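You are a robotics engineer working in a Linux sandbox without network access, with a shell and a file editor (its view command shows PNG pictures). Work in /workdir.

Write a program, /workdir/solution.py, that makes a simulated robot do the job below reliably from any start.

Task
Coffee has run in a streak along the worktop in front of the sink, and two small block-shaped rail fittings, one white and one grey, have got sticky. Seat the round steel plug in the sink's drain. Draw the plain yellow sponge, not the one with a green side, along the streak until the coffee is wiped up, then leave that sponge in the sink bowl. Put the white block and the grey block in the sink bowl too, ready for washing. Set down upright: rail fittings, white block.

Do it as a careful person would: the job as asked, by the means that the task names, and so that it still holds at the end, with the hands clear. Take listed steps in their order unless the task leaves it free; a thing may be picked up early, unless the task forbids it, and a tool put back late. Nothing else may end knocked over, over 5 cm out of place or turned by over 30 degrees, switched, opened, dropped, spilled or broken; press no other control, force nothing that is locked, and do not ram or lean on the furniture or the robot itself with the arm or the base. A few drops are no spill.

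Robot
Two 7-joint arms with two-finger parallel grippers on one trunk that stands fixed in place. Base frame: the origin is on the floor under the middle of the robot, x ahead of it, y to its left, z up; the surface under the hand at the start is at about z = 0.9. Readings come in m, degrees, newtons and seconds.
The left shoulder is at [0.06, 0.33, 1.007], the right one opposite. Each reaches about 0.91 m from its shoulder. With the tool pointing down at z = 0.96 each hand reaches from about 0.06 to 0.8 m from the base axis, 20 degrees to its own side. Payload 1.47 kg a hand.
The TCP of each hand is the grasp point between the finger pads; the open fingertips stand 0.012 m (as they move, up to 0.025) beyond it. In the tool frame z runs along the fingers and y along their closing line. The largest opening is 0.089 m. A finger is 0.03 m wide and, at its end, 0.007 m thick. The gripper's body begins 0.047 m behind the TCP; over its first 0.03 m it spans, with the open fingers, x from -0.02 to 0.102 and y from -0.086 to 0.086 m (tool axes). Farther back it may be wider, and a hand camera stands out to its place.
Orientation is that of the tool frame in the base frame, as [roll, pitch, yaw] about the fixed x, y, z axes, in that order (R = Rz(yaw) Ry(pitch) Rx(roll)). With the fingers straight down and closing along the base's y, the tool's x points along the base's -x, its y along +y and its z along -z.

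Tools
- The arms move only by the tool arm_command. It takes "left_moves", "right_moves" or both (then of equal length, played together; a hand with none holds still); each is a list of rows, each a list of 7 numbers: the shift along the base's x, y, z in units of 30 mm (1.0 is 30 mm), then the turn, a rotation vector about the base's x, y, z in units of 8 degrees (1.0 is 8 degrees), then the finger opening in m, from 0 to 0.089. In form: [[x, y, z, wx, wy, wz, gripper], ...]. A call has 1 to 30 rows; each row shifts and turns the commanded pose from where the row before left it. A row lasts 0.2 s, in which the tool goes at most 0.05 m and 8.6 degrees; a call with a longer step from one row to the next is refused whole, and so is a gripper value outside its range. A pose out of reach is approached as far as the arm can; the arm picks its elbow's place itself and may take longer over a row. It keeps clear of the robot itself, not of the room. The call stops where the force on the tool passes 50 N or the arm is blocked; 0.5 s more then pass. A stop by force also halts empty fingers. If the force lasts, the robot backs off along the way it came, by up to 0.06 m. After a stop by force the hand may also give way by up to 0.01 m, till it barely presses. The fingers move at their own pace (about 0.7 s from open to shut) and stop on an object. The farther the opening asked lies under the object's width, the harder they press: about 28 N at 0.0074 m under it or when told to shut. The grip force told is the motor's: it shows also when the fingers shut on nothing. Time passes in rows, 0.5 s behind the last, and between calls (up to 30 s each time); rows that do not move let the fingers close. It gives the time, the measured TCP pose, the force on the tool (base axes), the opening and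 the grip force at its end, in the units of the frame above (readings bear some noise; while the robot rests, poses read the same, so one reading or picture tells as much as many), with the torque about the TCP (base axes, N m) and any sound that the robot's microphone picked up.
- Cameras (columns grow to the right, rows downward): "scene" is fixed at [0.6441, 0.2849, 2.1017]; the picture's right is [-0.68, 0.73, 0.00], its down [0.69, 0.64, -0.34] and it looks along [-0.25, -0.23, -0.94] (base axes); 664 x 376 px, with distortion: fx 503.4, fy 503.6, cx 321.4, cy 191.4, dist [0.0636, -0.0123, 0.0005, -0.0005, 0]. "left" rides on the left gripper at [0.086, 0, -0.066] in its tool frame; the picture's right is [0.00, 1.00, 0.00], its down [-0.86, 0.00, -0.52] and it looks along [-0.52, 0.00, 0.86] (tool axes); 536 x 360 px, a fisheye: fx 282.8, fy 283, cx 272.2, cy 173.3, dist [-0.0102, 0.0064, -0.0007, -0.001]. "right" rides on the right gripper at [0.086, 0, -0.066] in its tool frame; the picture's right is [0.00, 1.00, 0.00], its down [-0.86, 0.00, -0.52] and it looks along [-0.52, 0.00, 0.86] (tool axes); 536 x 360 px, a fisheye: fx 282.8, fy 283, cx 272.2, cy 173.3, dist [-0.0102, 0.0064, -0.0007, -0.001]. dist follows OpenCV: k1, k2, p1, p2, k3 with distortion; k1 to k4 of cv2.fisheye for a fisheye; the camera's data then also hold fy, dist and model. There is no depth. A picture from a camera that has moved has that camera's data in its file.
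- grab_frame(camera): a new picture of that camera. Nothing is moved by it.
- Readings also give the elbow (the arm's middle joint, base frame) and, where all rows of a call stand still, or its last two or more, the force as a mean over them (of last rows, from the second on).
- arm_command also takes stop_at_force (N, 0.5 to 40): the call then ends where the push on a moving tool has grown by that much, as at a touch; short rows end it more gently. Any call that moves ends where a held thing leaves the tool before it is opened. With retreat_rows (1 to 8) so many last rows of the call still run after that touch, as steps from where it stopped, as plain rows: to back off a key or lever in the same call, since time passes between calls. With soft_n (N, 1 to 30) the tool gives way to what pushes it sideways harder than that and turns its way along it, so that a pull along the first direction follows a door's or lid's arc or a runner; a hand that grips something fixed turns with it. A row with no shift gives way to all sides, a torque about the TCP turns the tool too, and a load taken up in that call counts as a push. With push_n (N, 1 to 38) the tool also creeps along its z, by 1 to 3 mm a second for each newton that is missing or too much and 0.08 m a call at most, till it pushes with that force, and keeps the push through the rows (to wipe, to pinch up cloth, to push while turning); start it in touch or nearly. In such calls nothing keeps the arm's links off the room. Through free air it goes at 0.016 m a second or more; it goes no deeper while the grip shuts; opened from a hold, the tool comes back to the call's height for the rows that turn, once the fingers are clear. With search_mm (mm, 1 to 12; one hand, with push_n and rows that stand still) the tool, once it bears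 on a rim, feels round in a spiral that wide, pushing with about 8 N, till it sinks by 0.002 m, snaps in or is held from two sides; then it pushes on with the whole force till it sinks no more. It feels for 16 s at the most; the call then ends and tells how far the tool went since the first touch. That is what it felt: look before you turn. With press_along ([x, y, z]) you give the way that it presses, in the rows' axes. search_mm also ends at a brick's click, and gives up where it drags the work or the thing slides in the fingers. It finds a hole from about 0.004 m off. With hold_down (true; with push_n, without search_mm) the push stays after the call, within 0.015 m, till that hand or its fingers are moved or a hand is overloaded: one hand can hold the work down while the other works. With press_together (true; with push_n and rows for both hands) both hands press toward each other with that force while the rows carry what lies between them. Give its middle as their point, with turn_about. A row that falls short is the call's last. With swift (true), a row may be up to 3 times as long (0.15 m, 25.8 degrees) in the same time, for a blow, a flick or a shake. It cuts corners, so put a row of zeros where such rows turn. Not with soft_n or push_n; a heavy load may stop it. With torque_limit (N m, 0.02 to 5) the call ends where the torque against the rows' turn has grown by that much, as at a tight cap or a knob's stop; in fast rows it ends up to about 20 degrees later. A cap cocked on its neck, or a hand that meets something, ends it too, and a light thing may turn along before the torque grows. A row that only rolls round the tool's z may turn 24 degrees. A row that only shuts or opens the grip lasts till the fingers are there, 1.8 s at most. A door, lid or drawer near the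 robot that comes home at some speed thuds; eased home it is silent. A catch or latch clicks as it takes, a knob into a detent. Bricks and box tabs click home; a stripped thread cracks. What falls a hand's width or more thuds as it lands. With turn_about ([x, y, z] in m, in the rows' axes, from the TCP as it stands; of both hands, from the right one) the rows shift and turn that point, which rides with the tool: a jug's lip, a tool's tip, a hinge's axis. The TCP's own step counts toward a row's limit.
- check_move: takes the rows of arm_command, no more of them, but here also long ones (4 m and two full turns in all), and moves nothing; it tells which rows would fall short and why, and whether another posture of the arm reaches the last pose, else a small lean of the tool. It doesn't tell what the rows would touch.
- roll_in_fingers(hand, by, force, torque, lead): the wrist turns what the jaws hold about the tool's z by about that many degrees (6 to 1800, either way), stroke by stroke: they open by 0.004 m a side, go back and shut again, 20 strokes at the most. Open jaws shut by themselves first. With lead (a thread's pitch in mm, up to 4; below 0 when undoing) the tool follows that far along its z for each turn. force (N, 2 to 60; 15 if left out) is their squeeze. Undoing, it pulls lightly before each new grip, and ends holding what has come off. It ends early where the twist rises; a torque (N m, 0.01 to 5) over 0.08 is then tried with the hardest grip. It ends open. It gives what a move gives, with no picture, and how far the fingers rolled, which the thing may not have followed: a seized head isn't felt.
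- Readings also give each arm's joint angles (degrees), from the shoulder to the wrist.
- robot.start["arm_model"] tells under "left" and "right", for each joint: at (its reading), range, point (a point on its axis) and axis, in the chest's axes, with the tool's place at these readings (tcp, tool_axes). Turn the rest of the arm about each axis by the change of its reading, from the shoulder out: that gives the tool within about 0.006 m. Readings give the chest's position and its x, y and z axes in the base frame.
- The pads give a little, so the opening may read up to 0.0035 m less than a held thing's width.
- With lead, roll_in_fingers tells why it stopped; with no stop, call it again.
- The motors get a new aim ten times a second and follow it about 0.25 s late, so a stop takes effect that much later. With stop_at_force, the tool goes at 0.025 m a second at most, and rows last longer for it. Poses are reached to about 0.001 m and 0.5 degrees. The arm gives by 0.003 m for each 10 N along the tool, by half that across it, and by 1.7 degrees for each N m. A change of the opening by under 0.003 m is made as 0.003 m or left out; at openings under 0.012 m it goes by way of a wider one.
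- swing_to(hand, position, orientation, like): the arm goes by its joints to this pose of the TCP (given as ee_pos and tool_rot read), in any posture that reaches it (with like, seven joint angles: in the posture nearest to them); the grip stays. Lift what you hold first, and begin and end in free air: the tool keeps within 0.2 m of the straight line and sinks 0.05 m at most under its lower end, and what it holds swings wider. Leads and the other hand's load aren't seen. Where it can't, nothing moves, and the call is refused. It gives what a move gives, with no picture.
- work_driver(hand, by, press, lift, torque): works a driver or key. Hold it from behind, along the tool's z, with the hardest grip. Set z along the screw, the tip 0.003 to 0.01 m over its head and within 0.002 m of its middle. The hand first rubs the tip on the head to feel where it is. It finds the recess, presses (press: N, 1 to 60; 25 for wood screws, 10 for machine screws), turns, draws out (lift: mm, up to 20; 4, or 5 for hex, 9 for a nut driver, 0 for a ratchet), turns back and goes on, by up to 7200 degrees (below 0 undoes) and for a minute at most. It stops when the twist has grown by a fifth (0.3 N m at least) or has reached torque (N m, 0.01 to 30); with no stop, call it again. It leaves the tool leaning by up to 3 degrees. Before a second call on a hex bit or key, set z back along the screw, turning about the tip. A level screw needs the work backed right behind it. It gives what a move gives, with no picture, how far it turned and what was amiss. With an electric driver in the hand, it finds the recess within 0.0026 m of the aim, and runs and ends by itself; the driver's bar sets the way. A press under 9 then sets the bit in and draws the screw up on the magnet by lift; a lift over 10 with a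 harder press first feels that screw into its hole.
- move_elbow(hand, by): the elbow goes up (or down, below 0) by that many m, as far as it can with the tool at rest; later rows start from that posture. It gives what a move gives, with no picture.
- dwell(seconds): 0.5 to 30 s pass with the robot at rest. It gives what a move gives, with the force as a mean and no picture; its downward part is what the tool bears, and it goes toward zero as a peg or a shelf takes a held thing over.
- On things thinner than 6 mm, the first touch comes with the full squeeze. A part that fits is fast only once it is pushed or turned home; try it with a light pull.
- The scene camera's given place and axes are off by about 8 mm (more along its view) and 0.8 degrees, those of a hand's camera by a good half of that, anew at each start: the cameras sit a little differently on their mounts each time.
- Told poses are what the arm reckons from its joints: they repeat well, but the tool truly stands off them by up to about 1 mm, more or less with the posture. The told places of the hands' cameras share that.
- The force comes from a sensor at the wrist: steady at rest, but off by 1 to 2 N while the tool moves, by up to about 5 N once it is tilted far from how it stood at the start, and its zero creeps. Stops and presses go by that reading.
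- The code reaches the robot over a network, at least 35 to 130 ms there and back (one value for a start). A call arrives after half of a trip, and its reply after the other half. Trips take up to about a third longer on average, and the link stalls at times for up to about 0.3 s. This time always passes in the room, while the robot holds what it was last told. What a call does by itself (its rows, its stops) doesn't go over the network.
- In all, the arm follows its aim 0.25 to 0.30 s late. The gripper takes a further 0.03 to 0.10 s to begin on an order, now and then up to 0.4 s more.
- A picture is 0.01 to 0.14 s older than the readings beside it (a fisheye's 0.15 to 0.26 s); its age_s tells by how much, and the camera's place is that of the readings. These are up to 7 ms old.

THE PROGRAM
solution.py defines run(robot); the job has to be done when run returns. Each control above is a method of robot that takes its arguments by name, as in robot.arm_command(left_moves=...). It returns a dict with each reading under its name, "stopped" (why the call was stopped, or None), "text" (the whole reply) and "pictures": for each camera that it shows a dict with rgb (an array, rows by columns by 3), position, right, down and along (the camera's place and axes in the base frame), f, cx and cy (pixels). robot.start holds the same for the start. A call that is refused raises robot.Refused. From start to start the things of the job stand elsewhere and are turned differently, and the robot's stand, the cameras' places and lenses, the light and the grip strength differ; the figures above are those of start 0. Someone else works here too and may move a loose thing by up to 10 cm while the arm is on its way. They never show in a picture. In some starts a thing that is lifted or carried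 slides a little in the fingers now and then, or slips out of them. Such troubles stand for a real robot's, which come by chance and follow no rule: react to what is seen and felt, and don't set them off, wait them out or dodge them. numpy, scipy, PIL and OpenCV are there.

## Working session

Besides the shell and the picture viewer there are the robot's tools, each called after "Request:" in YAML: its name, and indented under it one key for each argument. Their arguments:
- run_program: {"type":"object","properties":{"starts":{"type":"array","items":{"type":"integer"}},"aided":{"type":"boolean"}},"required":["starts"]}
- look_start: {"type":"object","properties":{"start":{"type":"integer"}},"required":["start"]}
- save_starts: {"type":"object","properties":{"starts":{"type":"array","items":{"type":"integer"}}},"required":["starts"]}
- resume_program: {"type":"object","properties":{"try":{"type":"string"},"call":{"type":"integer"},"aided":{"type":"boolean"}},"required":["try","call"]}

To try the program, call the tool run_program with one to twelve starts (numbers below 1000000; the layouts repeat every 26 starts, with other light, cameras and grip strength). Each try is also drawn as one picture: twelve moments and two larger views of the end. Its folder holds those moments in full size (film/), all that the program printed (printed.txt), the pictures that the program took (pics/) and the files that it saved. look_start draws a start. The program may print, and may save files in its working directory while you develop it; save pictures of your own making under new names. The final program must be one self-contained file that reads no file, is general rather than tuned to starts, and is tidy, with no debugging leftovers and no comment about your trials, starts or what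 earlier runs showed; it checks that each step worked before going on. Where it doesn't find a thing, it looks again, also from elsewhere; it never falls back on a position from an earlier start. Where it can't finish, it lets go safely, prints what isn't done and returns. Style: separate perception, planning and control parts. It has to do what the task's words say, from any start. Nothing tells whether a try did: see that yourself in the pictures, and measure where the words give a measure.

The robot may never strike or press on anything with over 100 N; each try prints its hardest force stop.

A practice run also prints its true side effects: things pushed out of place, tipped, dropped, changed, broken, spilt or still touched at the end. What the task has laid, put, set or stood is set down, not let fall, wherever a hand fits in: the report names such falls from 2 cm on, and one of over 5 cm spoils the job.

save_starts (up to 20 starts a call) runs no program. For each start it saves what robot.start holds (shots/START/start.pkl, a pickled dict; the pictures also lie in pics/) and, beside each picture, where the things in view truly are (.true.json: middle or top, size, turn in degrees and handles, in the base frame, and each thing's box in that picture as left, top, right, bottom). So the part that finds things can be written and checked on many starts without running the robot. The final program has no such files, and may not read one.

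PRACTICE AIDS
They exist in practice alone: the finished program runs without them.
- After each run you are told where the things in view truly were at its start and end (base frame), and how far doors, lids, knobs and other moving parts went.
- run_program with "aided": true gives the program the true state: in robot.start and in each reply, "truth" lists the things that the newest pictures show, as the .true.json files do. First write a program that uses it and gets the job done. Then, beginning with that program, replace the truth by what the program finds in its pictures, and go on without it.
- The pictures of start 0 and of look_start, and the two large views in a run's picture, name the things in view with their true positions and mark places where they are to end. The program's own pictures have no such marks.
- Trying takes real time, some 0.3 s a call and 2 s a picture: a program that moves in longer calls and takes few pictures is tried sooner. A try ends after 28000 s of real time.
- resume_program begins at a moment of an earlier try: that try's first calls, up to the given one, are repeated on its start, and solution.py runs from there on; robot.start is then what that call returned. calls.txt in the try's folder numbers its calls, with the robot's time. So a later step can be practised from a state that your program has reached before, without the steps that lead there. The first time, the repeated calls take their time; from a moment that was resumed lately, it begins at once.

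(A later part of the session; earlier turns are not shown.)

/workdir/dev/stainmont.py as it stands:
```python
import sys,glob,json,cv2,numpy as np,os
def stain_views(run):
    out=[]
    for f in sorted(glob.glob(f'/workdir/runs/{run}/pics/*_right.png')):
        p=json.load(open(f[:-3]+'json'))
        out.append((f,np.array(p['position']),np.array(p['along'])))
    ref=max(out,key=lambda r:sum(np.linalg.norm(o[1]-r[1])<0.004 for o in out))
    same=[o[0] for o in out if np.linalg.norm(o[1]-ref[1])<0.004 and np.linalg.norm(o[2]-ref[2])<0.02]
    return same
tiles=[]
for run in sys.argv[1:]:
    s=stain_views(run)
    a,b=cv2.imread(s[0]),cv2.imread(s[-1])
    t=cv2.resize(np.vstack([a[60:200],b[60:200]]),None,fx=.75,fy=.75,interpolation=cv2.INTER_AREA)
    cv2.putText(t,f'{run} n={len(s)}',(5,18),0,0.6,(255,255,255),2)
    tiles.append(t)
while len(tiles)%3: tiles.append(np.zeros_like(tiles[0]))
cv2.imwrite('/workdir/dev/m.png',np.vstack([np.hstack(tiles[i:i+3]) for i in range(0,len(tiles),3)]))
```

Request:
run_program:
  starts: [286,287,288,289,290,291,292,293,294,295,296,297]

```text
start 286: the program ran to its end; ended at 346 s after 210 calls; force stops 0; side effects: none; picture: runs/029_start286/film.png
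truly, at the start (base frame, m): sink plug middle [0.324, 0.158, 0.912], turned -88.0 degrees; sink drain top [0.485, -0.051, 0.754], turned -90.0 degrees; yellow sponge middle [0.44, -0.34, 0.916]; sink bowl top [0.485, -0.051, 0.754], turned -90.0 degrees; rail bracket middle [0.431, 0.175, 0.926], turned -166.0 degrees; rail end block middle [0.599, 0.169, 0.927], turned 54.0 degrees; lid middle [0.538, 0.294, 1.153], turned -76.0 degrees; ironing water bottle middle [0.538, 0.294, 1.031], turned -76.0 degrees; white edging strip middle [0.288, 0.267, 0.906], turned -75.0 degrees; degreaser spray trigger middle [0.631, 0.277, 1.099], turned to -0.0 degrees (shut 0.0, open 24.0); limescale spray trigger middle [0.495, 0.422, 1.129], turned to -0.0 degrees (shut 0.0, open 24.0); white edging strip middle [0.335, 0.308, 0.906], turned -66.0 degrees; limescale spray middle [0.5, 0.386, 1.036], turned -82.0 degrees; white edging strip middle [0.366, 0.371, 0.906], turned -66.0 degrees; sink tap lever middle [0.668, 0.101, 0.992], turned to -0.0 degrees (shut 0.0, open 60.0); degreaser spray middle [0.635, 0.308, 1.018], turned 82.0 degrees
truly, at the end (base frame, m): sink plug middle [0.486, -0.051, 0.762], turned -88.0 degrees; sink drain top [0.485, -0.051, 0.754], turned -90.0 degrees; yellow sponge middle [0.406, -0.113, 0.77]; sink bowl top [0.485, -0.051, 0.754], turned -90.0 degrees; rail bracket middle [0.405, 0.008, 0.776], turned -122.0 degrees; rail end block middle [0.564, -0.111, 0.777], turned 52.0 degrees; lid middle [0.538, 0.294, 1.153], turned -76.0 degrees; sponge middle [0.3, -0.55, 0.916]; nail brush middle [0.26, -0.34, 0.917], turned -75.0 degrees; limescale spray middle [0.5, 0.386, 1.036], turned -82.0 degrees; white edging strip middle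 [0.366, 0.371, 0.906], turned -66.0 degrees; white edging strip middle [0.335, 0.308, 0.906], turned -66.0 degrees; ironing water bottle middle [0.538, 0.294, 1.031], turned -76.0 degrees; white edging strip middle [0.288, 0.267, 0.906], turned -75.0 degrees; crank washer crank middle [0.64, -0.451, 1.057], turned to 0.0 degrees (shut 0.0, open 360.0); tap aerator middle [0.31, -0.7, 0.908], turned -90.0 degrees
truly, parts that move: degreaser spray trigger turns from 0 (shut) to 24 (open) degrees: -0 at the start, -0 to -0 on the way, -0 at the end; limescale spray trigger turns from 0 (shut) to 24 (open) degrees: -0 at the start, -0 to -0 on the way, -0 at the end; sink tap lever turns from 0 (shut) to 60 (open) degrees: -0 at the start, -0 to -0 on the way, -0 at the end; crank washer crank turns from 0 (shut) to 360 (open) degrees: 0 at the start, 0 to 0 on the way, 0 at the end; ultrasonic bath time button slides from 0 (shut) to 3 (open) mm: -0 at the start, -0 to -0 on the way, -0 at the end; white sink drawer slides from 0 (shut) to 330 (open) mm: 0 at the start, 0 to 0 on the way, 0 at the end

start 287: the program ran to its end; ended at 347 s after 210 calls; force stops 0; side effects: none; picture: runs/029_start287/film.png
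truly, at the start (base frame, m): sink plug middle [0.353, 0.225, 0.912], turned 93.0 degrees; sink drain top [0.485, -0.001, 0.754], turned -90.0 degrees; yellow sponge middle [0.44, -0.29, 0.916]; sink bowl top [0.485, -0.001, 0.754], turned -90.0 degrees; rail bracket middle [0.416, 0.451, 0.926], turned 104.0 degrees; rail end block middle [0.57, 0.248, 0.927], turned 112.0 degrees; lid middle [0.538, 0.344, 1.153], turned -76.0 degrees; ironing water bottle middle [0.538, 0.344, 1.031], turned -76.0 degrees; limescale spray trigger middle [0.495, 0.472, 1.129], turned to -0.0 degrees (shut 0.0, open 24.0); degreaser spray trigger middle [0.631, 0.327, 1.099], turned to -0.0 degrees (shut 0.0, open 24.0); limescale spray middle [0.5, 0.436, 1.036], turned -82.0 degrees; white edging strip middle [0.335, 0.358, 0.906], turned -66.0 degrees; white edging strip middle [0.288, 0.317, 0.906], turned -75.0 degrees; white edging strip middle [0.366, 0.421, 0.906], turned -66.0 degrees; degreaser spray middle [0.635, 0.358, 1.018], turned 82.0 degrees; sink tap lever middle [0.668, 0.151, 0.992], turned to -0.0 degrees (shut 0.0, open 60.0)
truly, at the end (base frame, m): sink plug middle [0.484, -0.001, 0.762], turned 93.0 degrees; sink drain top [0.485, -0.001, 0.754], turned -90.0 degrees; yellow sponge middle [0.566, -0.062, 0.77]; sink bowl top [0.485, -0.001, 0.754], turned -90.0 degrees; rail bracket middle [0.425, 0.079, 0.776], turned -166.0 degrees; rail end block middle [0.548, 0.08, 0.777], turned 161.0 degrees; lid middle [0.538, 0.344, 1.153], turned -76.0 degrees; sponge middle [0.3, -0.5, 0.916]; limescale spray middle [0.5, 0.436, 1.036], turned -82.0 degrees; nail brush middle [0.26, -0.29, 0.917], turned -75.0 degrees; white edging strip middle [0.335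, 0.358, 0.906], turned -66.0 degrees; white edging strip middle [0.366, 0.421, 0.906], turned -66.0 degrees; ironing water bottle middle [0.538, 0.344, 1.031], turned -76.0 degrees; white edging strip middle [0.288, 0.317, 0.906], turned -75.0 degrees; tap aerator middle [0.31, -0.65, 0.908], turned -90.0 degrees; ultrasonic bath time button middle [0.402, -0.7, 0.946], slid to -0.0 (shut 0.0, open 0.003)
truly, parts that move: limescale spray trigger turns from 0 (shut) to 24 (open) degrees: -0 at the start, -0 to -0 on the way, -0 at the end; degreaser spray trigger turns from 0 (shut) to 24 (open) degrees: -0 at the start, -0 to -0 on the way, -0 at the end; sink tap lever turns from 0 (shut) to 60 (open) degrees: -0 at the start, -0 to -0 on the way, -0 at the end; crank washer crank turns from 0 (shut) to 360 (open) degrees: 0 at the start, 0 to 0 on the way, 0 at the end; ultrasonic bath time button slides from 0 (shut) to 3 (open) mm: -0 at the start, -0 to -0 on the way, -0 at the end; white sink drawer slides from 0 (shut) to 330 (open) mm: 0 at the start, 0 to 0 on the way, 0 at the end; ultrasonic bath lid turns from 0 (shut) to 105 (open) degrees: -0 at the start, -0 to -0 on the way, -0 at the end

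start 288: the program ran to its end; ended at 350 s after 210 calls; force stops 0; side effects: none; picture: runs/029_start288/film.png
truly, at the start (base frame, m): sink plug middle [0.345, 0.228, 0.912], turned -90.0 degrees; sink drain top [0.485, -0.001, 0.754], turned -90.0 degrees; yellow sponge middle [0.44, -0.29, 0.916]; sink bowl top [0.485, -0.001, 0.754], turned -90.0 degrees; rail bracket middle [0.485, 0.242, 0.926], turned -155.0 degrees; rail end block middle [0.636, 0.241, 0.927], turned -93.0 degrees; lid middle [0.538, 0.344, 1.153], turned -76.0 degrees; ironing water bottle middle [0.538, 0.344, 1.031], turned -76.0 degrees; white edging strip middle [0.288, 0.317, 0.906], turned -75.0 degrees; limescale spray trigger middle [0.495, 0.472, 1.129], turned to -0.0 degrees (shut 0.0, open 24.0); white edging strip middle [0.335, 0.358, 0.906], turned -66.0 degrees; degreaser spray trigger middle [0.631, 0.327, 1.099], turned to -0.0 degrees (shut 0.0, open 24.0); limescale spray middle [0.5, 0.436, 1.036], turned -82.0 degrees; nail brush middle [0.26, -0.29, 0.917], turned -75.0 degrees; white edging strip middle [0.366, 0.421, 0.906], turned -66.0 degrees; sink tap lever middle [0.668, 0.151, 0.992], turned to -0.0 degrees (shut 0.0, open 60.0)
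truly, at the end (base frame, m): sink plug middle [0.486, 0.001, 0.762], turned -90.0 degrees; sink drain top [0.485, -0.001, 0.754], turned -90.0 degrees; yellow sponge middle [0.406, -0.062, 0.77]; sink bowl top [0.485, -0.001, 0.754], turned -90.0 degrees; rail bracket middle [0.405, 0.058, 0.776], turned -111.0 degrees; rail end block middle [0.586, 0.019, 0.777], turned 178.0 degrees; lid middle [0.538, 0.344, 1.153], turned -76.0 degrees; sponge middle [0.3, -0.5, 0.916]; nail brush middle [0.26, -0.29, 0.917], turned -75.0 degrees; limescale spray middle [0.5, 0.436, 1.036], turned -82.0 degrees; white edging strip middle [0.335, 0.358, 0.906], turned -66.0 degrees; white edging strip middle [0.366, 0.421, 0.906], turned -66.0 degrees; ironing water bottle middle [0.538, 0.344, 1.031], turned -76.0 degrees; white edging strip middle [0.288, 0.317, 0.906], turned -75.0 degrees; tap aerator middle [0.31, -0.65, 0.908], turned -90.0 degrees; ultrasonic bath time button middle [0.402, -0.7, 0.946], slid to -0.0 (shut 0.0, open 0.003)
truly, parts that move: limescale spray trigger turns from 0 (shut) to 24 (open) degrees: -0 at the start, -0 to -0 on the way, -0 at the end; degreaser spray trigger turns from 0 (shut) to 24 (open) degrees: -0 at the start, -0 to -0 on the way, -0 at the end; sink tap lever turns from 0 (shut) to 60 (open) degrees: -0 at the start, -0 to -0 on the way, 0 at the end; crank washer crank turns from 0 (shut) to 360 (open) degrees: 0 at the start, 0 to 0 on the way, 0 at the end; ultrasonic bath time button slides from 0 (shut) to 3 (open) mm: -0 at the start, -0 to -0 on the way, -0 at the end; white sink drawer slides from 0 (shut) to 330 (open) mm: 0 at the start, 0 to 0 on the way, 0 at the end; ultrasonic bath lid turns from 0 (shut)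 to 105 (open) degrees: -0 at the start, -0 to -0 on the way, -0 at the end

start 289: the program ran to its end; ended at 344 s after 211 calls; force stops 0; side effects: none; picture: runs/029_start289/film.png
truly, at the start (base frame, m): sink plug middle [0.336, 0.166, 0.912], turned -92.0 degrees; sink drain top [0.485, -0.051, 0.754], turned -90.0 degrees; yellow sponge middle [0.44, -0.34, 0.916]; sink bowl top [0.485, -0.051, 0.754], turned -90.0 degrees; rail bracket middle [0.427, 0.181, 0.926], turned -152.0 degrees; rail end block middle [0.623, 0.158, 0.927], turned 127.0 degrees; lid middle [0.538, 0.294, 1.153], turned -76.0 degrees; ironing water bottle middle [0.538, 0.294, 1.031], turned -76.0 degrees; white edging strip middle [0.288, 0.267, 0.906], turned -75.0 degrees; white edging strip middle [0.335, 0.308, 0.906], turned -66.0 degrees; limescale spray trigger middle [0.495, 0.422, 1.129], turned to -0.0 degrees (shut 0.0, open 24.0); limescale spray middle [0.5, 0.386, 1.036], turned -82.0 degrees; degreaser spray trigger middle [0.631, 0.277, 1.099], turned to -0.0 degrees (shut 0.0, open 24.0); white edging strip middle [0.366, 0.371, 0.906], turned -66.0 degrees; degreaser spray middle [0.635, 0.308, 1.018], turned 82.0 degrees; nail brush middle [0.26, -0.34, 0.917], turned -75.0 degrees
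truly, at the end (base frame, m): sink plug middle [0.485, -0.051, 0.762], turned -92.0 degrees; sink drain top [0.485, -0.051, 0.754], turned -90.0 degrees; yellow sponge middle [0.406, -0.112, 0.77]; sink bowl top [0.485, -0.051, 0.754], turned -90.0 degrees; rail bracket middle [0.405, 0.009, 0.776], turned -124.0 degrees; rail end block middle [0.585, -0.051, 0.777], turned 152.0 degrees; lid middle [0.538, 0.294, 1.153], turned -76.0 degrees; sponge middle [0.3, -0.55, 0.916]; nail brush middle [0.26, -0.34, 0.917], turned -75.0 degrees; limescale spray middle [0.5, 0.386, 1.036], turned -82.0 degrees; white edging strip middle [0.366, 0.371, 0.906], turned -66.0 degrees; white edging strip middle [0.335, 0.308, 0.906], turned -66.0 degrees; ironing water bottle middle [0.538, 0.294, 1.031], turned -76.0 degrees; white edging strip middle [0.288, 0.267, 0.906], turned -75.0 degrees; crank washer crank middle [0.64, -0.451, 1.057], turned to 0.0 degrees (shut 0.0, open 360.0); tap aerator middle [0.31, -0.7, 0.908], turned -90.0 degrees
truly, parts that move: limescale spray trigger turns from 0 (shut) to 24 (open) degrees: -0 at the start, -0 to -0 on the way, -0 at the end; degreaser spray trigger turns from 0 (shut) to 24 (open) degrees: -0 at the start, -0 to -0 on the way, -0 at the end; sink tap lever turns from 0 (shut) to 60 (open) degrees: -0 at the start, -0 to -0 on the way, -0 at the end; crank washer crank turns from 0 (shut) to 360 (open) degrees: 0 at the start, 0 to 0 on the way, 0 at the end; ultrasonic bath time button slides from 0 (shut) to 3 (open) mm: -0 at the start, -0 to -0 on the way, -0 at the end; white sink drawer slides from 0 (shut) to 330 (open) mm: 0 at the start, 0 to 0 on the way, 0 at the end; ultrasonic bath lid turns from 0 (shut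) to 105 (open) degrees: -0 at the start, -0 to -0 on the way, -0 at the end

start 290: the program ran to its end; ended at 349 s after 210 calls; force stops 0; side effects: none; picture: runs/029_start290/film.png
truly, at the start (base frame, m): sink plug middle [0.291, 0.162, 0.912], turned -92.0 degrees; sink drain top [0.485, -0.051, 0.754], turned -90.0 degrees; yellow sponge middle [0.44, -0.34, 0.916]; sink bowl top [0.485, -0.051, 0.754], turned -90.0 degrees; rail bracket middle [0.486, 0.189, 0.926], turned 113.0 degrees; rail end block middle [0.57, 0.166, 0.927], turned -128.0 degrees; lid middle [0.538, 0.294, 1.153], turned -76.0 degrees; ironing water bottle middle [0.538, 0.294, 1.031], turned -76.0 degrees; limescale spray trigger middle [0.495, 0.422, 1.129], turned to -0.0 degrees (shut 0.0, open 24.0); degreaser spray trigger middle [0.631, 0.277, 1.099], turned to -0.0 degrees (shut 0.0, open 24.0); white edging strip middle [0.288, 0.267, 0.906], turned -75.0 degrees; white edging strip middle [0.335, 0.308, 0.906], turned -66.0 degrees; limescale spray middle [0.5, 0.386, 1.036], turned -82.0 degrees; white edging strip middle [0.366, 0.371, 0.906], turned -66.0 degrees; nail brush middle [0.26, -0.34, 0.917], turned -75.0 degrees; sink tap lever middle [0.668, 0.101, 0.992], turned to -0.0 degrees (shut 0.0, open 60.0)
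truly, at the end (base frame, m): sink plug middle [0.486, -0.051, 0.762], turned -92.0 degrees; sink drain top [0.485, -0.051, 0.754], turned -90.0 degrees; yellow sponge middle [0.405, -0.113, 0.77]; sink bowl top [0.485, -0.051, 0.754], turned -90.0 degrees; rail bracket middle [0.405, 0.009, 0.776], turned -127.0 degrees; rail end block middle [0.564, -0.111, 0.777], turned -129.0 degrees; lid middle [0.538, 0.294, 1.153], turned -76.0 degrees; sponge middle [0.3, -0.55, 0.916]; nail brush middle [0.26, -0.34, 0.917], turned -75.0 degrees; limescale spray middle [0.5, 0.386, 1.036], turned -82.0 degrees; white edging strip middle [0.366, 0.371, 0.906], turned -66.0 degrees; white edging strip middle [0.335, 0.308, 0.906], turned -66.0 degrees; ironing water bottle middle [0.538, 0.294, 1.031], turned -76.0 degrees; white edging strip middle [0.288, 0.267, 0.906], turned -75.0 degrees; crank washer crank middle [0.64, -0.451, 1.057], turned to 0.0 degrees (shut 0.0, open 360.0); tap aerator middle [0.31, -0.7, 0.908], turned -90.0 degrees
truly, parts that move: limescale spray trigger turns from 0 (shut) to 24 (open) degrees: -0 at the start, -0 to -0 on the way, -0 at the end; degreaser spray trigger turns from 0 (shut) to 24 (open) degrees: -0 at the start, -0 to -0 on the way, -0 at the end; sink tap lever turns from 0 (shut) to 60 (open) degrees: -0 at the start, -0 to -0 on the way, -0 at the end; crank washer crank turns from 0 (shut) to 360 (open) degrees: 0 at the start, 0 to 0 on the way, 0 at the end; ultrasonic bath time button slides from 0 (shut) to 3 (open) mm: -0 at the start, -0 to -0 on the way, -0 at the end; white sink drawer slides from 0 (shut) to 330 (open) mm: 0 at the start, 0 to 0 on the way, 0 at the end; ultrasonic bath lid turns from 0 (shut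) to 105 (open) degrees: -0 at the start, -0 to -0 on the way, -0 at the end

start 291: the program ran to its end; ended at 351 s after 209 calls; force stops 0; side effects: none; picture: runs/029_start291/film.png
truly, at the start (base frame, m): sink plug middle [0.345, 0.178, 0.912], turned -90.0 degrees; sink drain top [0.485, -0.051, 0.754], turned -90.0 degrees; yellow sponge middle [0.44, -0.34, 0.916]; sink bowl top [0.485, -0.051, 0.754], turned -90.0 degrees; rail bracket middle [0.45, 0.262, 0.926], turned -138.0 degrees; rail end block middle [0.641, 0.166, 0.927], turned 151.0 degrees; lid middle [0.538, 0.294, 1.153], turned -76.0 degrees; ironing water bottle middle [0.538, 0.294, 1.031], turned -76.0 degrees; degreaser spray trigger middle [0.631, 0.277, 1.099], turned to -0.0 degrees (shut 0.0, open 24.0); nail brush middle [0.26, -0.34, 0.917], turned -75.0 degrees; limescale spray trigger middle [0.495, 0.422, 1.129], turned to -0.0 degrees (shut 0.0, open 24.0); white edging strip middle [0.288, 0.267, 0.906], turned -75.0 degrees; limescale spray middle [0.5, 0.386, 1.036], turned -82.0 degrees; white edging strip middle [0.335, 0.308, 0.906], turned -66.0 degrees; sink tap lever middle [0.668, 0.101, 0.992], turned to -0.0 degrees (shut 0.0, open 60.0); white edging strip middle [0.365, 0.371, 0.906], turned -67.0 degrees
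truly, at the end (base frame, m): sink plug middle [0.486, -0.05, 0.762], turned -90.0 degrees; sink drain top [0.485, -0.051, 0.754], turned -90.0 degrees; yellow sponge middle [0.406, -0.111, 0.77]; sink bowl top [0.485, -0.051, 0.754], turned -90.0 degrees; rail bracket middle [0.585, -0.049, 0.776], turned 177.0 degrees; rail end block middle [0.425, 0.031, 0.777], turned -69.0 degrees; lid middle [0.538, 0.294, 1.153], turned -76.0 degrees; sponge middle [0.3, -0.55, 0.916]; nail brush middle [0.26, -0.34, 0.917], turned -75.0 degrees; limescale spray middle [0.5, 0.386, 1.036], turned -82.0 degrees; white edging strip middle [0.365, 0.371, 0.906], turned -67.0 degrees; white edging strip middle [0.335, 0.308, 0.906], turned -66.0 degrees; ironing water bottle middle [0.538, 0.294, 1.031], turned -76.0 degrees; white edging strip middle [0.288, 0.267, 0.906], turned -75.0 degrees; crank washer crank middle [0.64, -0.451, 1.057], turned to 0.0 degrees (shut 0.0, open 360.0); tap aerator middle [0.31, -0.7, 0.908], turned -90.0 degrees
truly, parts that move: degreaser spray trigger turns from 0 (shut) to 24 (open) degrees: -0 at the start, -0 to -0 on the way, -0 at the end; limescale spray trigger turns from 0 (shut) to 24 (open) degrees: -0 at the start, -0 to -0 on the way, -0 at the end; sink tap lever turns from 0 (shut) to 60 (open) degrees: -0 at the start, -0 to -0 on the way, -0 at the end; white sink drawer slides from 0 (shut) to 330 (open) mm: 0 at the start, 0 to 0 on the way, 0 at the end; crank washer crank turns from 0 (shut) to 360 (open) degrees: 0 at the start, 0 to 0 on the way, 0 at the end; ultrasonic bath time button slides from 0 (shut) to 3 (open) mm: -0 at the start, -0 to -0 on the way, -0 at the end

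start 292: the program ran to its end; ended at 363 s after 210 calls; force stops 0; side effects: none; picture: runs/029_start292/film.png
truly, at the start (base frame, m): sink plug middle [0.396, 0.162, 0.912], turned -13.0 degrees; sink drain top [0.485, -0.051, 0.754], turned -90.0 degrees; yellow sponge middle [0.44, -0.34, 0.916]; sink bowl top [0.485, -0.051, 0.754], turned -90.0 degrees; rail bracket middle [0.487, 0.198, 0.926], turned -139.0 degrees; rail end block middle [0.628, 0.178, 0.927], turned 126.0 degrees; lid middle [0.538, 0.294, 1.153], turned -76.0 degrees; nail brush middle [0.26, -0.34, 0.917], turned -75.0 degrees; ironing water bottle middle [0.538, 0.294, 1.031], turned -76.0 degrees; limescale spray trigger middle [0.495, 0.422, 1.129], turned to -0.0 degrees (shut 0.0, open 24.0); degreaser spray trigger middle [0.631, 0.277, 1.099], turned to -0.0 degrees (shut 0.0, open 24.0); white edging strip middle [0.288, 0.267, 0.906], turned -75.0 degrees; limescale spray middle [0.5, 0.386, 1.036], turned -82.0 degrees; white edging strip middle [0.335, 0.308, 0.906], turned -66.0 degrees; sink tap lever middle [0.668, 0.101, 0.992], turned to -0.0 degrees (shut 0.0, open 60.0); white edging strip middle [0.366, 0.371, 0.906], turned -66.0 degrees
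truly, at the end (base frame, m): sink plug middle [0.485, -0.052, 0.762], turned -13.0 degrees; sink drain top [0.485, -0.051, 0.754], turned -90.0 degrees; yellow sponge middle [0.565, -0.11, 0.77]; sink bowl top [0.485, -0.051, 0.754], turned -90.0 degrees; rail bracket middle [0.565, 0.029, 0.776], turned -127.0 degrees; rail end block middle [0.401, -0.114, 0.777], turned 28.0 degrees; lid middle [0.538, 0.294, 1.153], turned -76.0 degrees; sponge middle [0.3, -0.55, 0.916]; nail brush middle [0.26, -0.34, 0.917], turned -75.0 degrees; limescale spray middle [0.5, 0.386, 1.036], turned -82.0 degrees; white edging strip middle [0.366, 0.371, 0.906], turned -66.0 degrees; white edging strip middle [0.335, 0.308, 0.906], turned -66.0 degrees; ironing water bottle middle [0.538, 0.294, 1.031], turned -76.0 degrees; white edging strip middle [0.288, 0.267, 0.906], turned -75.0 degrees; crank washer crank middle [0.64, -0.451, 1.057], turned to 0.0 degrees (shut 0.0, open 360.0); tap aerator middle [0.31, -0.7, 0.908], turned -90.0 degrees
truly, parts that move: limescale spray trigger turns from 0 (shut) to 24 (open) degrees: -0 at the start, -0 to -0 on the way, -0 at the end; degreaser spray trigger turns from 0 (shut) to 24 (open) degrees: -0 at the start, -0 to -0 on the way, -0 at the end; sink tap lever turns from 0 (shut) to 60 (open) degrees: -0 at the start, -0 to -0 on the way, -0 at the end; crank washer crank turns from 0 (shut) to 360 (open) degrees: 0 at the start, 0 to 0 on the way, 0 at the end; ultrasonic bath time button slides from 0 (shut) to 3 (open) mm: -0 at the start, -0 to -0 on the way, -0 at the end; white sink drawer slides from 0 (shut) to 330 (open) mm: 0 at the start, 0 to 0 on the way, 0 at the end; ultrasonic bath lid turns from 0 (shut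) to 105 (open) degrees: -0 at the start, -0 to -0 on the way, -0 at the end

start 293: the program ran to its end; ended at 406 s after 236 calls; force stops 0; side effects: none; picture: runs/029_start293/film.png
truly, at the start (base frame, m): sink plug middle [0.345, 0.178, 0.912], turned -90.0 degrees; sink drain top [0.485, -0.051, 0.754], turned -90.0 degrees; yellow sponge middle [0.44, -0.34, 0.916]; sink bowl top [0.485, -0.051, 0.754], turned -90.0 degrees; rail bracket middle [0.453, 0.185, 0.926], turned -175.0 degrees; rail end block middle [0.633, 0.182, 0.927], turned 147.0 degrees; lid middle [0.538, 0.294, 1.153], turned -76.0 degrees; ironing water bottle middle [0.538, 0.294, 1.031], turned -76.0 degrees; white edging strip middle [0.288, 0.267, 0.906], turned -75.0 degrees; degreaser spray trigger middle [0.631, 0.277, 1.099], turned to -0.0 degrees (shut 0.0, open 24.0); white edging strip middle [0.335, 0.308, 0.906], turned -66.0 degrees; limescale spray trigger middle [0.495, 0.422, 1.129], turned to -0.0 degrees (shut 0.0, open 24.0); nail brush middle [0.26, -0.34, 0.917], turned -75.0 degrees; limescale spray middle [0.5, 0.386, 1.036], turned -82.0 degrees; sink tap lever middle [0.668, 0.101, 0.992], turned to -0.0 degrees (shut 0.0, open 60.0); white edging strip middle [0.366, 0.371, 0.906], turned -66.0 degrees
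truly, at the end (base frame, m): sink plug middle [0.485, -0.052, 0.762], turned -90.0 degrees; sink drain top [0.485, -0.051, 0.754], turned -90.0 degrees; yellow sponge middle [0.405, -0.112, 0.77]; sink bowl top [0.485, -0.051, 0.754], turned -90.0 degrees; rail bracket middle [0.405, 0.008, 0.776], turned -114.0 degrees; rail end block middle [0.564, -0.132, 0.777], turned 116.0 degrees; lid middle [0.538, 0.294, 1.153], turned -76.0 degrees; sponge middle [0.3, -0.55, 0.916]; nail brush middle [0.26, -0.34, 0.917], turned -75.0 degrees; limescale spray middle [0.5, 0.386, 1.036], turned -82.0 degrees; white edging strip middle [0.366, 0.371, 0.906], turned -66.0 degrees; white edging strip middle [0.335, 0.308, 0.906], turned -66.0 degrees; ironing water bottle middle [0.538, 0.294, 1.031], turned -76.0 degrees; white edging strip middle [0.288, 0.267, 0.906], turned -75.0 degrees; crank washer crank middle [0.64, -0.451, 1.057], turned to 0.0 degrees (shut 0.0, open 360.0); tap aerator middle [0.31, -0.7, 0.908], turned -90.0 degrees
truly, parts that move: degreaser spray trigger turns from 0 (shut) to 24 (open) degrees: -0 at the start, -0 to -0 on the way, -0 at the end; limescale spray trigger turns from 0 (shut) to 24 (open) degrees: -0 at the start, -0 to -0 on the way, -0 at the end; sink tap lever turns from 0 (shut) to 60 (open) degrees: -0 at the start, -0 to -0 on the way, -0 at the end; crank washer crank turns from 0 (shut) to 360 (open) degrees: 0 at the start, 0 to 0 on the way, 0 at the end; ultrasonic bath time button slides from 0 (shut) to 3 (open) mm: -0 at the start, -0 to -0 on the way, -0 at the end; white sink drawer slides from 0 (shut) to 330 (open) mm: 0 at the start, 0 to 0 on the way, 0 at the end; ultrasonic bath lid turns from 0 (shut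) to 105 (open) degrees: -0 at the start, -0 to -0 on the way, -0 at the end
Setback in standing the grey block in the bowl: the fingers got no proper hold of the grey block

start 294: the program ran to its end; ended at 337 s after 208 calls; force stops 0; side effects: none; picture: runs/029_start294/film.png
truly, at the start (base frame, m): sink plug middle [0.317, 0.163, 0.912], turned -12.0 degrees; sink drain top [0.485, -0.051, 0.754], turned -90.0 degrees; yellow sponge middle [0.44, -0.34, 0.916]; sink bowl top [0.485, -0.051, 0.754], turned -90.0 degrees; rail bracket middle [0.423, 0.338, 0.926], turned -99.0 degrees; rail end block middle [0.588, 0.203, 0.927], turned -37.0 degrees; lid middle [0.538, 0.294, 1.153], turned -76.0 degrees; limescale spray trigger middle [0.495, 0.422, 1.129], turned to -0.0 degrees (shut 0.0, open 24.0); ironing water bottle middle [0.538, 0.294, 1.031], turned -76.0 degrees; degreaser spray trigger middle [0.631, 0.277, 1.099], turned to -0.0 degrees (shut 0.0, open 24.0); white edging strip middle [0.288, 0.268, 0.906], turned -75.0 degrees; limescale spray middle [0.5, 0.386, 1.036], turned -82.0 degrees; white edging strip middle [0.335, 0.309, 0.906], turned -66.0 degrees; white edging strip middle [0.366, 0.371, 0.906], turned -66.0 degrees; degreaser spray middle [0.635, 0.308, 1.018], turned 82.0 degrees; sink tap lever middle [0.668, 0.101, 0.992], turned to -0.0 degrees (shut 0.0, open 60.0)
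truly, at the end (base frame, m): sink plug middle [0.484, -0.051, 0.762], turned -12.0 degrees; sink drain top [0.485, -0.051, 0.754], turned -90.0 degrees; yellow sponge middle [0.403, -0.113, 0.77]; sink bowl top [0.485, -0.051, 0.754], turned -90.0 degrees; rail bracket middle [0.425, 0.03, 0.776], turned 20.0 degrees; rail end block middle [0.578, -0.052, 0.777], turned -87.0 degrees; lid middle [0.538, 0.294, 1.153], turned -76.0 degrees; sponge middle [0.3, -0.55, 0.916]; nail brush middle [0.26, -0.34, 0.917], turned -75.0 degrees; limescale spray middle [0.5, 0.386, 1.036], turned -82.0 degrees; white edging strip middle [0.366, 0.371, 0.906], turned -66.0 degrees; white edging strip middle [0.335, 0.309, 0.906], turned -66.0 degrees; ironing water bottle middle [0.538, 0.294, 1.031], turned -76.0 degrees; white edging strip middle [0.288, 0.268, 0.906], turned -75.0 degrees; crank washer crank middle [0.64, -0.451, 1.057], turned to 0.0 degrees (shut 0.0, open 360.0); tap aerator middle [0.31, -0.7, 0.908], turned -90.0 degrees
truly, parts that move: limescale spray trigger turns from 0 (shut) to 24 (open) degrees: -0 at the start, -0 to -0 on the way, -0 at the end; degreaser spray trigger turns from 0 (shut) to 24 (open) degrees: -0 at the start, -0 to -0 on the way, -0 at the end; sink tap lever turns from 0 (shut) to 60 (open) degrees: -0 at the start, -0 to -0 on the way, -0 at the end; crank washer crank turns from 0 (shut) to 360 (open) degrees: 0 at the start, 0 to 0 on the way, 0 at the end; ultrasonic bath time button slides from 0 (shut) to 3 (open) mm: -0 at the start, -0 to -0 on the way, -0 at the end; white sink drawer slides from 0 (shut) to 330 (open) mm: 0 at the start, 0 to 0 on the way, 0 at the end; ultrasonic bath lid turns from 0 (shut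) to 105 (open) degrees: -0 at the start, -0 to -0 on the way, -0 at the end

start 295: the program ran to its end; ended at 354 s after 211 calls; force stops 0; side effects: none; picture: runs/029_start295/film.png
truly, at the start (base frame, m): sink plug middle [0.315, 0.12, 0.912], turned -95.0 degrees; sink drain top [0.485, -0.101, 0.754], turned -90.0 degrees; yellow sponge middle [0.44, -0.39, 0.916]; sink bowl top [0.485, -0.101, 0.754], turned -90.0 degrees; rail bracket middle [0.435, 0.246, 0.926], turned -103.0 degrees; rail end block middle [0.469, 0.114, 0.927], turned -16.0 degrees; lid middle [0.538, 0.244, 1.153], turned -76.0 degrees; ironing water bottle middle [0.538, 0.244, 1.031], turned -76.0 degrees; limescale spray trigger middle [0.495, 0.372, 1.129], turned to -0.0 degrees (shut 0.0, open 24.0); degreaser spray trigger middle [0.631, 0.227, 1.099], turned to -0.0 degrees (shut 0.0, open 24.0); white edging strip middle [0.288, 0.217, 0.906], turned -75.0 degrees; limescale spray middle [0.5, 0.336, 1.036], turned -82.0 degrees; white edging strip middle [0.335, 0.258, 0.906], turned -66.0 degrees; white edging strip middle [0.365, 0.321, 0.906], turned -66.0 degrees; degreaser spray middle [0.635, 0.258, 1.018], turned 82.0 degrees; nail brush middle [0.26, -0.39, 0.917], turned -75.0 degrees
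truly, at the end (base frame, m): sink plug middle [0.485, -0.1, 0.762], turned -96.0 degrees; sink drain top [0.485, -0.101, 0.754], turned -90.0 degrees; yellow sponge middle [0.404, -0.163, 0.77]; sink bowl top [0.485, -0.101, 0.754], turned -90.0 degrees; rail bracket middle [0.584, -0.101, 0.776], turned -89.0 degrees; rail end block middle [0.405, -0.039, 0.777], turned 59.0 degrees; nail brush middle [0.26, -0.39, 0.917], turned -75.0 degrees; lid middle [0.538, 0.244, 1.153], turned -76.0 degrees; sponge middle [0.3, -0.6, 0.916]; limescale spray middle [0.5, 0.336, 1.036], turned -82.0 degrees; white edging strip middle [0.365, 0.321, 0.906], turned -66.0 degrees; white edging strip middle [0.335, 0.258, 0.906], turned -66.0 degrees; ironing water bottle middle [0.538, 0.244, 1.031], turned -76.0 degrees; crank washer crank middle [0.64, -0.501, 1.057], turned to 0.0 degrees (shut 0.0, open 360.0); white edging strip middle [0.288, 0.217, 0.906], turned -75.0 degrees; scouring cream bottle middle [0.585, 0.417, 0.981], turned -90.0 degrees
truly, parts that move: limescale spray trigger turns from 0 (shut) to 24 (open) degrees: -0 at the start, -0 to -0 on the way, -0 at the end; degreaser spray trigger turns from 0 (shut) to 24 (open) degrees: -0 at the start, -0 to -0 on the way, -0 at the end; sink tap lever turns from 0 (shut) to 60 (open) degrees: -0 at the start, -0 to -0 on the way, -0 at the end; white sink drawer slides from 0 (shut) to 330 (open) mm: 0 at the start, 0 to 0 on the way, 0 at the end; crank washer crank turns from 0 (shut) to 360 (open) degrees: 0 at the start, 0 to 0 on the way, 0 at the end; ultrasonic bath time button slides from 0 (shut) to 3 (open) mm: -0 at the start, -0 to -0 on the way, -0 at the end

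start 296: the program ran to its end; ended at 333 s after 211 calls; force stops 0; side effects: none; picture: runs/029_start296/film.png
truly, at the start (base frame, m): sink plug middle [0.285, 0.214, 0.912], turned 89.0 degrees; sink drain top [0.485, -0.001, 0.754], turned -90.0 degrees; yellow sponge middle [0.44, -0.29, 0.916]; sink bowl top [0.485, -0.001, 0.754], turned -90.0 degrees; rail bracket middle [0.449, 0.326, 0.926], turned -137.0 degrees; rail end block middle [0.531, 0.255, 0.927], turned -11.0 degrees; lid middle [0.538, 0.344, 1.153], turned -76.0 degrees; ironing water bottle middle [0.538, 0.344, 1.031], turned -76.0 degrees; white edging strip middle [0.288, 0.317, 0.906], turned -75.0 degrees; limescale spray trigger middle [0.495, 0.472, 1.129], turned to -0.0 degrees (shut 0.0, open 24.0); degreaser spray trigger middle [0.631, 0.327, 1.099], turned to -0.0 degrees (shut 0.0, open 24.0); white edging strip middle [0.335, 0.358, 0.906], turned -66.0 degrees; limescale spray middle [0.5, 0.436, 1.036], turned -82.0 degrees; nail brush middle [0.26, -0.29, 0.917], turned -75.0 degrees; white edging strip middle [0.366, 0.421, 0.906], turned -66.0 degrees; sink tap lever middle [0.668, 0.151, 0.992], turned to -0.0 degrees (shut 0.0, open 60.0)
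truly, at the end (base frame, m): sink plug middle [0.486, 0.0, 0.762], turned 82.0 degrees; sink drain top [0.485, -0.001, 0.754], turned -90.0 degrees; yellow sponge middle [0.405, -0.062, 0.77]; sink bowl top [0.485, -0.001, 0.754], turned -90.0 degrees; rail bracket middle [0.584, -0.001, 0.776], turned 179.0 degrees; rail end block middle [0.426, 0.08, 0.777], turned 20.0 degrees; lid middle [0.538, 0.344, 1.153], turned -76.0 degrees; sponge middle [0.3, -0.5, 0.916]; nail brush middle [0.26, -0.29, 0.917], turned -75.0 degrees; limescale spray middle [0.5, 0.436, 1.036], turned -82.0 degrees; white edging strip middle [0.335, 0.358, 0.906], turned -66.0 degrees; white edging strip middle [0.366, 0.421, 0.906], turned -66.0 degrees; ironing water bottle middle [0.538, 0.344, 1.031], turned -76.0 degrees; white edging strip middle [0.288, 0.317, 0.906], turned -75.0 degrees; tap aerator middle [0.31, -0.65, 0.908], turned -90.0 degrees; degreaser spray trigger middle [0.631, 0.327, 1.099], turned to -0.0 degrees (shut 0.0, open 24.0)
truly, parts that move: limescale spray trigger turns from 0 (shut) to 24 (open) degrees: -0 at the start, -0 to -0 on the way, -0 at the end; degreaser spray trigger turns from 0 (shut) to 24 (open) degrees: -0 at the start, -0 to -0 on the way, -0 at the end; sink tap lever turns from 0 (shut) to 60 (open) degrees: -0 at the start, -0 to -0 on the way, -0 at the end; white sink drawer slides from 0 (shut) to 330 (open) mm: 0 at the start, 0 to 0 on the way, 0 at the end; crank washer crank turns from 0 (shut) to 360 (open) degrees: 0 at the start, 0 to 0 on the way, 0 at the end; ultrasonic bath time button slides from 0 (shut) to 3 (open) mm: -0 at the start, -0 to -0 on the way, -0 at the end; ultrasonic bath lid turns from 0 (shut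) to 105 (open) degrees: -0 at the start, -0 to -0 on the way, -0 at the end

start 297: the program ran to its end; ended at 360 s after 211 calls; force stops 0; side effects: none; picture: runs/029_start297/film.png
truly, at the start (base frame, m): sink plug middle [0.345, 0.228, 0.912], turned -90.0 degrees; sink drain top [0.485, -0.001, 0.754], turned -90.0 degrees; yellow sponge middle [0.44, -0.29, 0.916]; sink bowl top [0.485, -0.001, 0.754], turned -90.0 degrees; rail bracket middle [0.449, 0.316, 0.926], turned -80.0 degrees; rail end block middle [0.657, 0.26, 0.927], turned -2.0 degrees; lid middle [0.538, 0.344, 1.153], turned -76.0 degrees; white edging strip middle [0.288, 0.318, 0.906], turned -75.0 degrees; white edging strip middle [0.335, 0.359, 0.906], turned -66.0 degrees; ironing water bottle middle [0.538, 0.344, 1.031], turned -76.0 degrees; nail brush middle [0.26, -0.29, 0.917], turned -75.0 degrees; limescale spray middle [0.5, 0.436, 1.036], turned -82.0 degrees; limescale spray trigger middle [0.495, 0.472, 1.129], turned to -0.0 degrees (shut 0.0, open 24.0); white edging strip middle [0.366, 0.421, 0.906], turned -66.0 degrees; degreaser spray trigger middle [0.631, 0.327, 1.099], turned to -0.0 degrees (shut 0.0, open 24.0); sink tap lever middle [0.668, 0.151, 0.992], turned to -0.0 degrees (shut 0.0, open 60.0)
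truly, at the end (base frame, m): sink plug middle [0.486, -0.001, 0.762], turned -90.0 degrees; sink drain top [0.485, -0.001, 0.754], turned -90.0 degrees; yellow sponge middle [0.407, -0.061, 0.77]; sink bowl top [0.485, -0.001, 0.754], turned -90.0 degrees; rail bracket middle [0.586, 0.019, 0.776], turned -94.0 degrees; rail end block middle [0.403, 0.057, 0.777], turned 48.0 degrees; lid middle [0.538, 0.344, 1.153], turned -76.0 degrees; sponge middle [0.3, -0.5, 0.916]; limescale spray middle [0.5, 0.436, 1.036], turned -82.0 degrees; nail brush middle [0.26, -0.29, 0.917], turned -75.0 degrees; white edging strip middle [0.335, 0.359, 0.906], turned -66.0 degrees; white edging strip middle [0.366, 0.421, 0.906], turned -66.0 degrees; ironing water bottle middle [0.538, 0.344, 1.031], turned -76.0 degrees; white edging strip middle [0.288, 0.318, 0.906], turned -75.0 degrees; tap aerator middle [0.31, -0.65, 0.908], turned -90.0 degrees; ultrasonic bath time button middle [0.402, -0.7, 0.946], slid to -0.0 (shut 0.0, open 0.003)
truly, parts that move: limescale spray trigger turns from 0 (shut) to 24 (open) degrees: -0 at the start, -0 to -0 on the way, -0 at the end; degreaser spray trigger turns from 0 (shut) to 24 (open) degrees: -0 at the start, -0 to -0 on the way, -0 at the end; sink tap lever turns from 0 (shut) to 60 (open) degrees: -0 at the start, -0 to -0 on the way, -0 at the end; crank washer crank turns from 0 (shut) to 360 (open) degrees: 0 at the start, 0 to 0 on the way, 0 at the end; ultrasonic bath time button slides from 0 (shut) to 3 (open) mm: -0 at the start, -0 to -0 on the way, -0 at the end; ultrasonic bath lid turns from 0 (shut) to 105 (open) degrees: -0 at the start, -0 to -0 on the way, -0 at the end; white sink drawer slides from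 0 (shut) to 330 (open) mm: 0 at the start, 0 to 0 on the way, 0 at the end
```

```bash
cd /workdir; cp solution.py dev/final_v3.py; python3 dev/stainmont.py $(cd runs; ls -d 029_*); ls runs/029_start293/pics/*left.png | tail -20 | xargs -n1 basename | tr '\n' ' '; sed -n '186,196p;205,218p' runs/029_start293/calls.txt | tr '\n' ';'
```

```text
188_left.png 193_left.png 196_left.png 199_left.png 202_left.png 205_left.png 209_left.png 212_left.png 215_left.png 220_left.png 229_left.png 232_left.png 235_left.png 238_left.png 241_left.png 247_left.png 258_left.png 266_left.png 269_left.png 272_left.png 186 311.1 s dwell;187 311.2 s grab_frame;188 314.4 s arm_command;189 315.6 s arm_command;190 316.8 s arm_command;191 319.5 s arm_command;192 323.8 s arm_command;193 324.8 s arm_command;194 325.9 s dwell;195 325.9 s grab_frame;196 327.6 s arm_command;205 336.6 s arm_command;206 337.7 s dwell;207 337.8 s grab_frame;208 342.3 s arm_command;209 348.9 s arm_command;210 353.1 s arm_command;211 354.2 s dwell;212 354.3 s grab_frame;213 357.5 s arm_command;214 358.5 s arm_command;215 359.6 s arm_command;216 361.6 s arm_command;217 366.2 s arm_command;218 371.3 s arm_command;
```

View /workdir/dev/m.png

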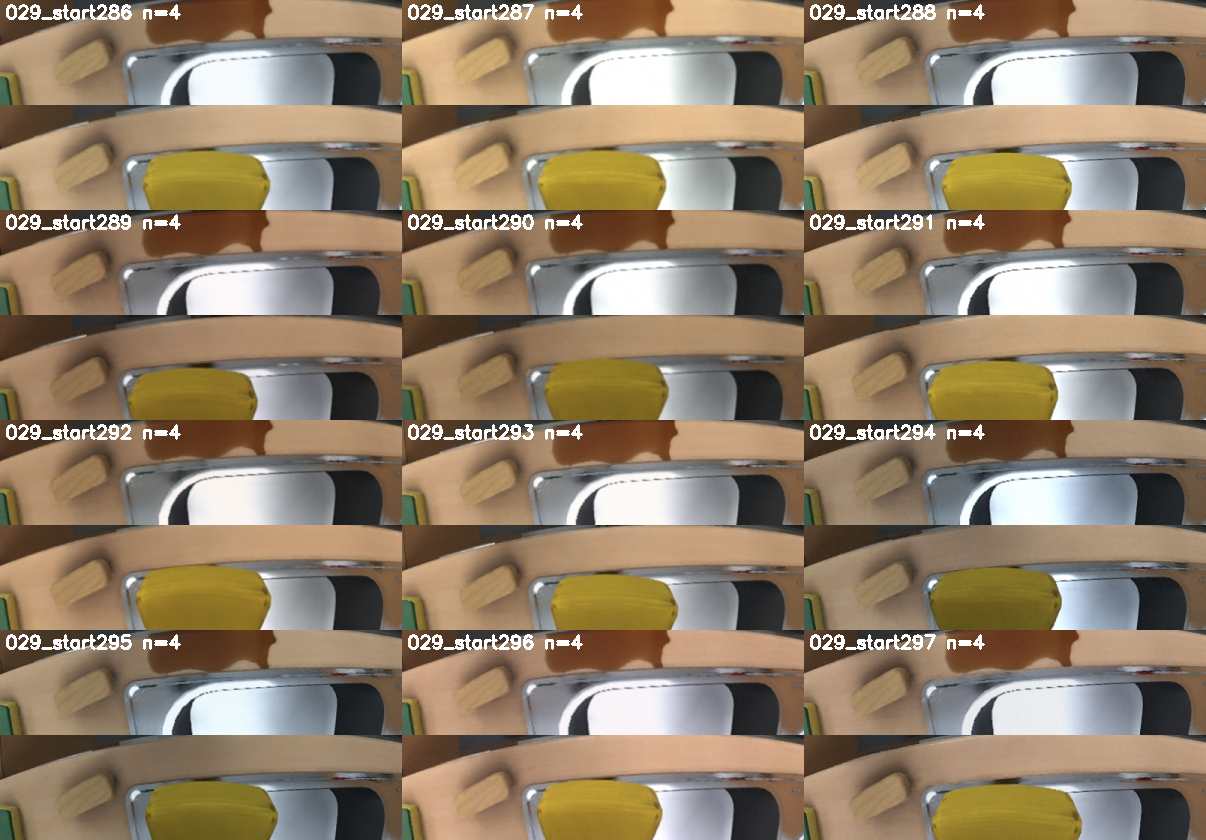

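```bash
cd /workdir; python3 -c "
import cv2,numpy as np
r=lambda n:cv2.imread(f'runs/029_start293/pics/{n}_left.png')
cv2.imwrite('dev/m.png',cv2.resize(np.vstack([np.hstack([r(205),r(220)]),np.hstack([r(232),r(247)])]),None,fx=.9,fy=.9))"
```

```text
(no output)
```

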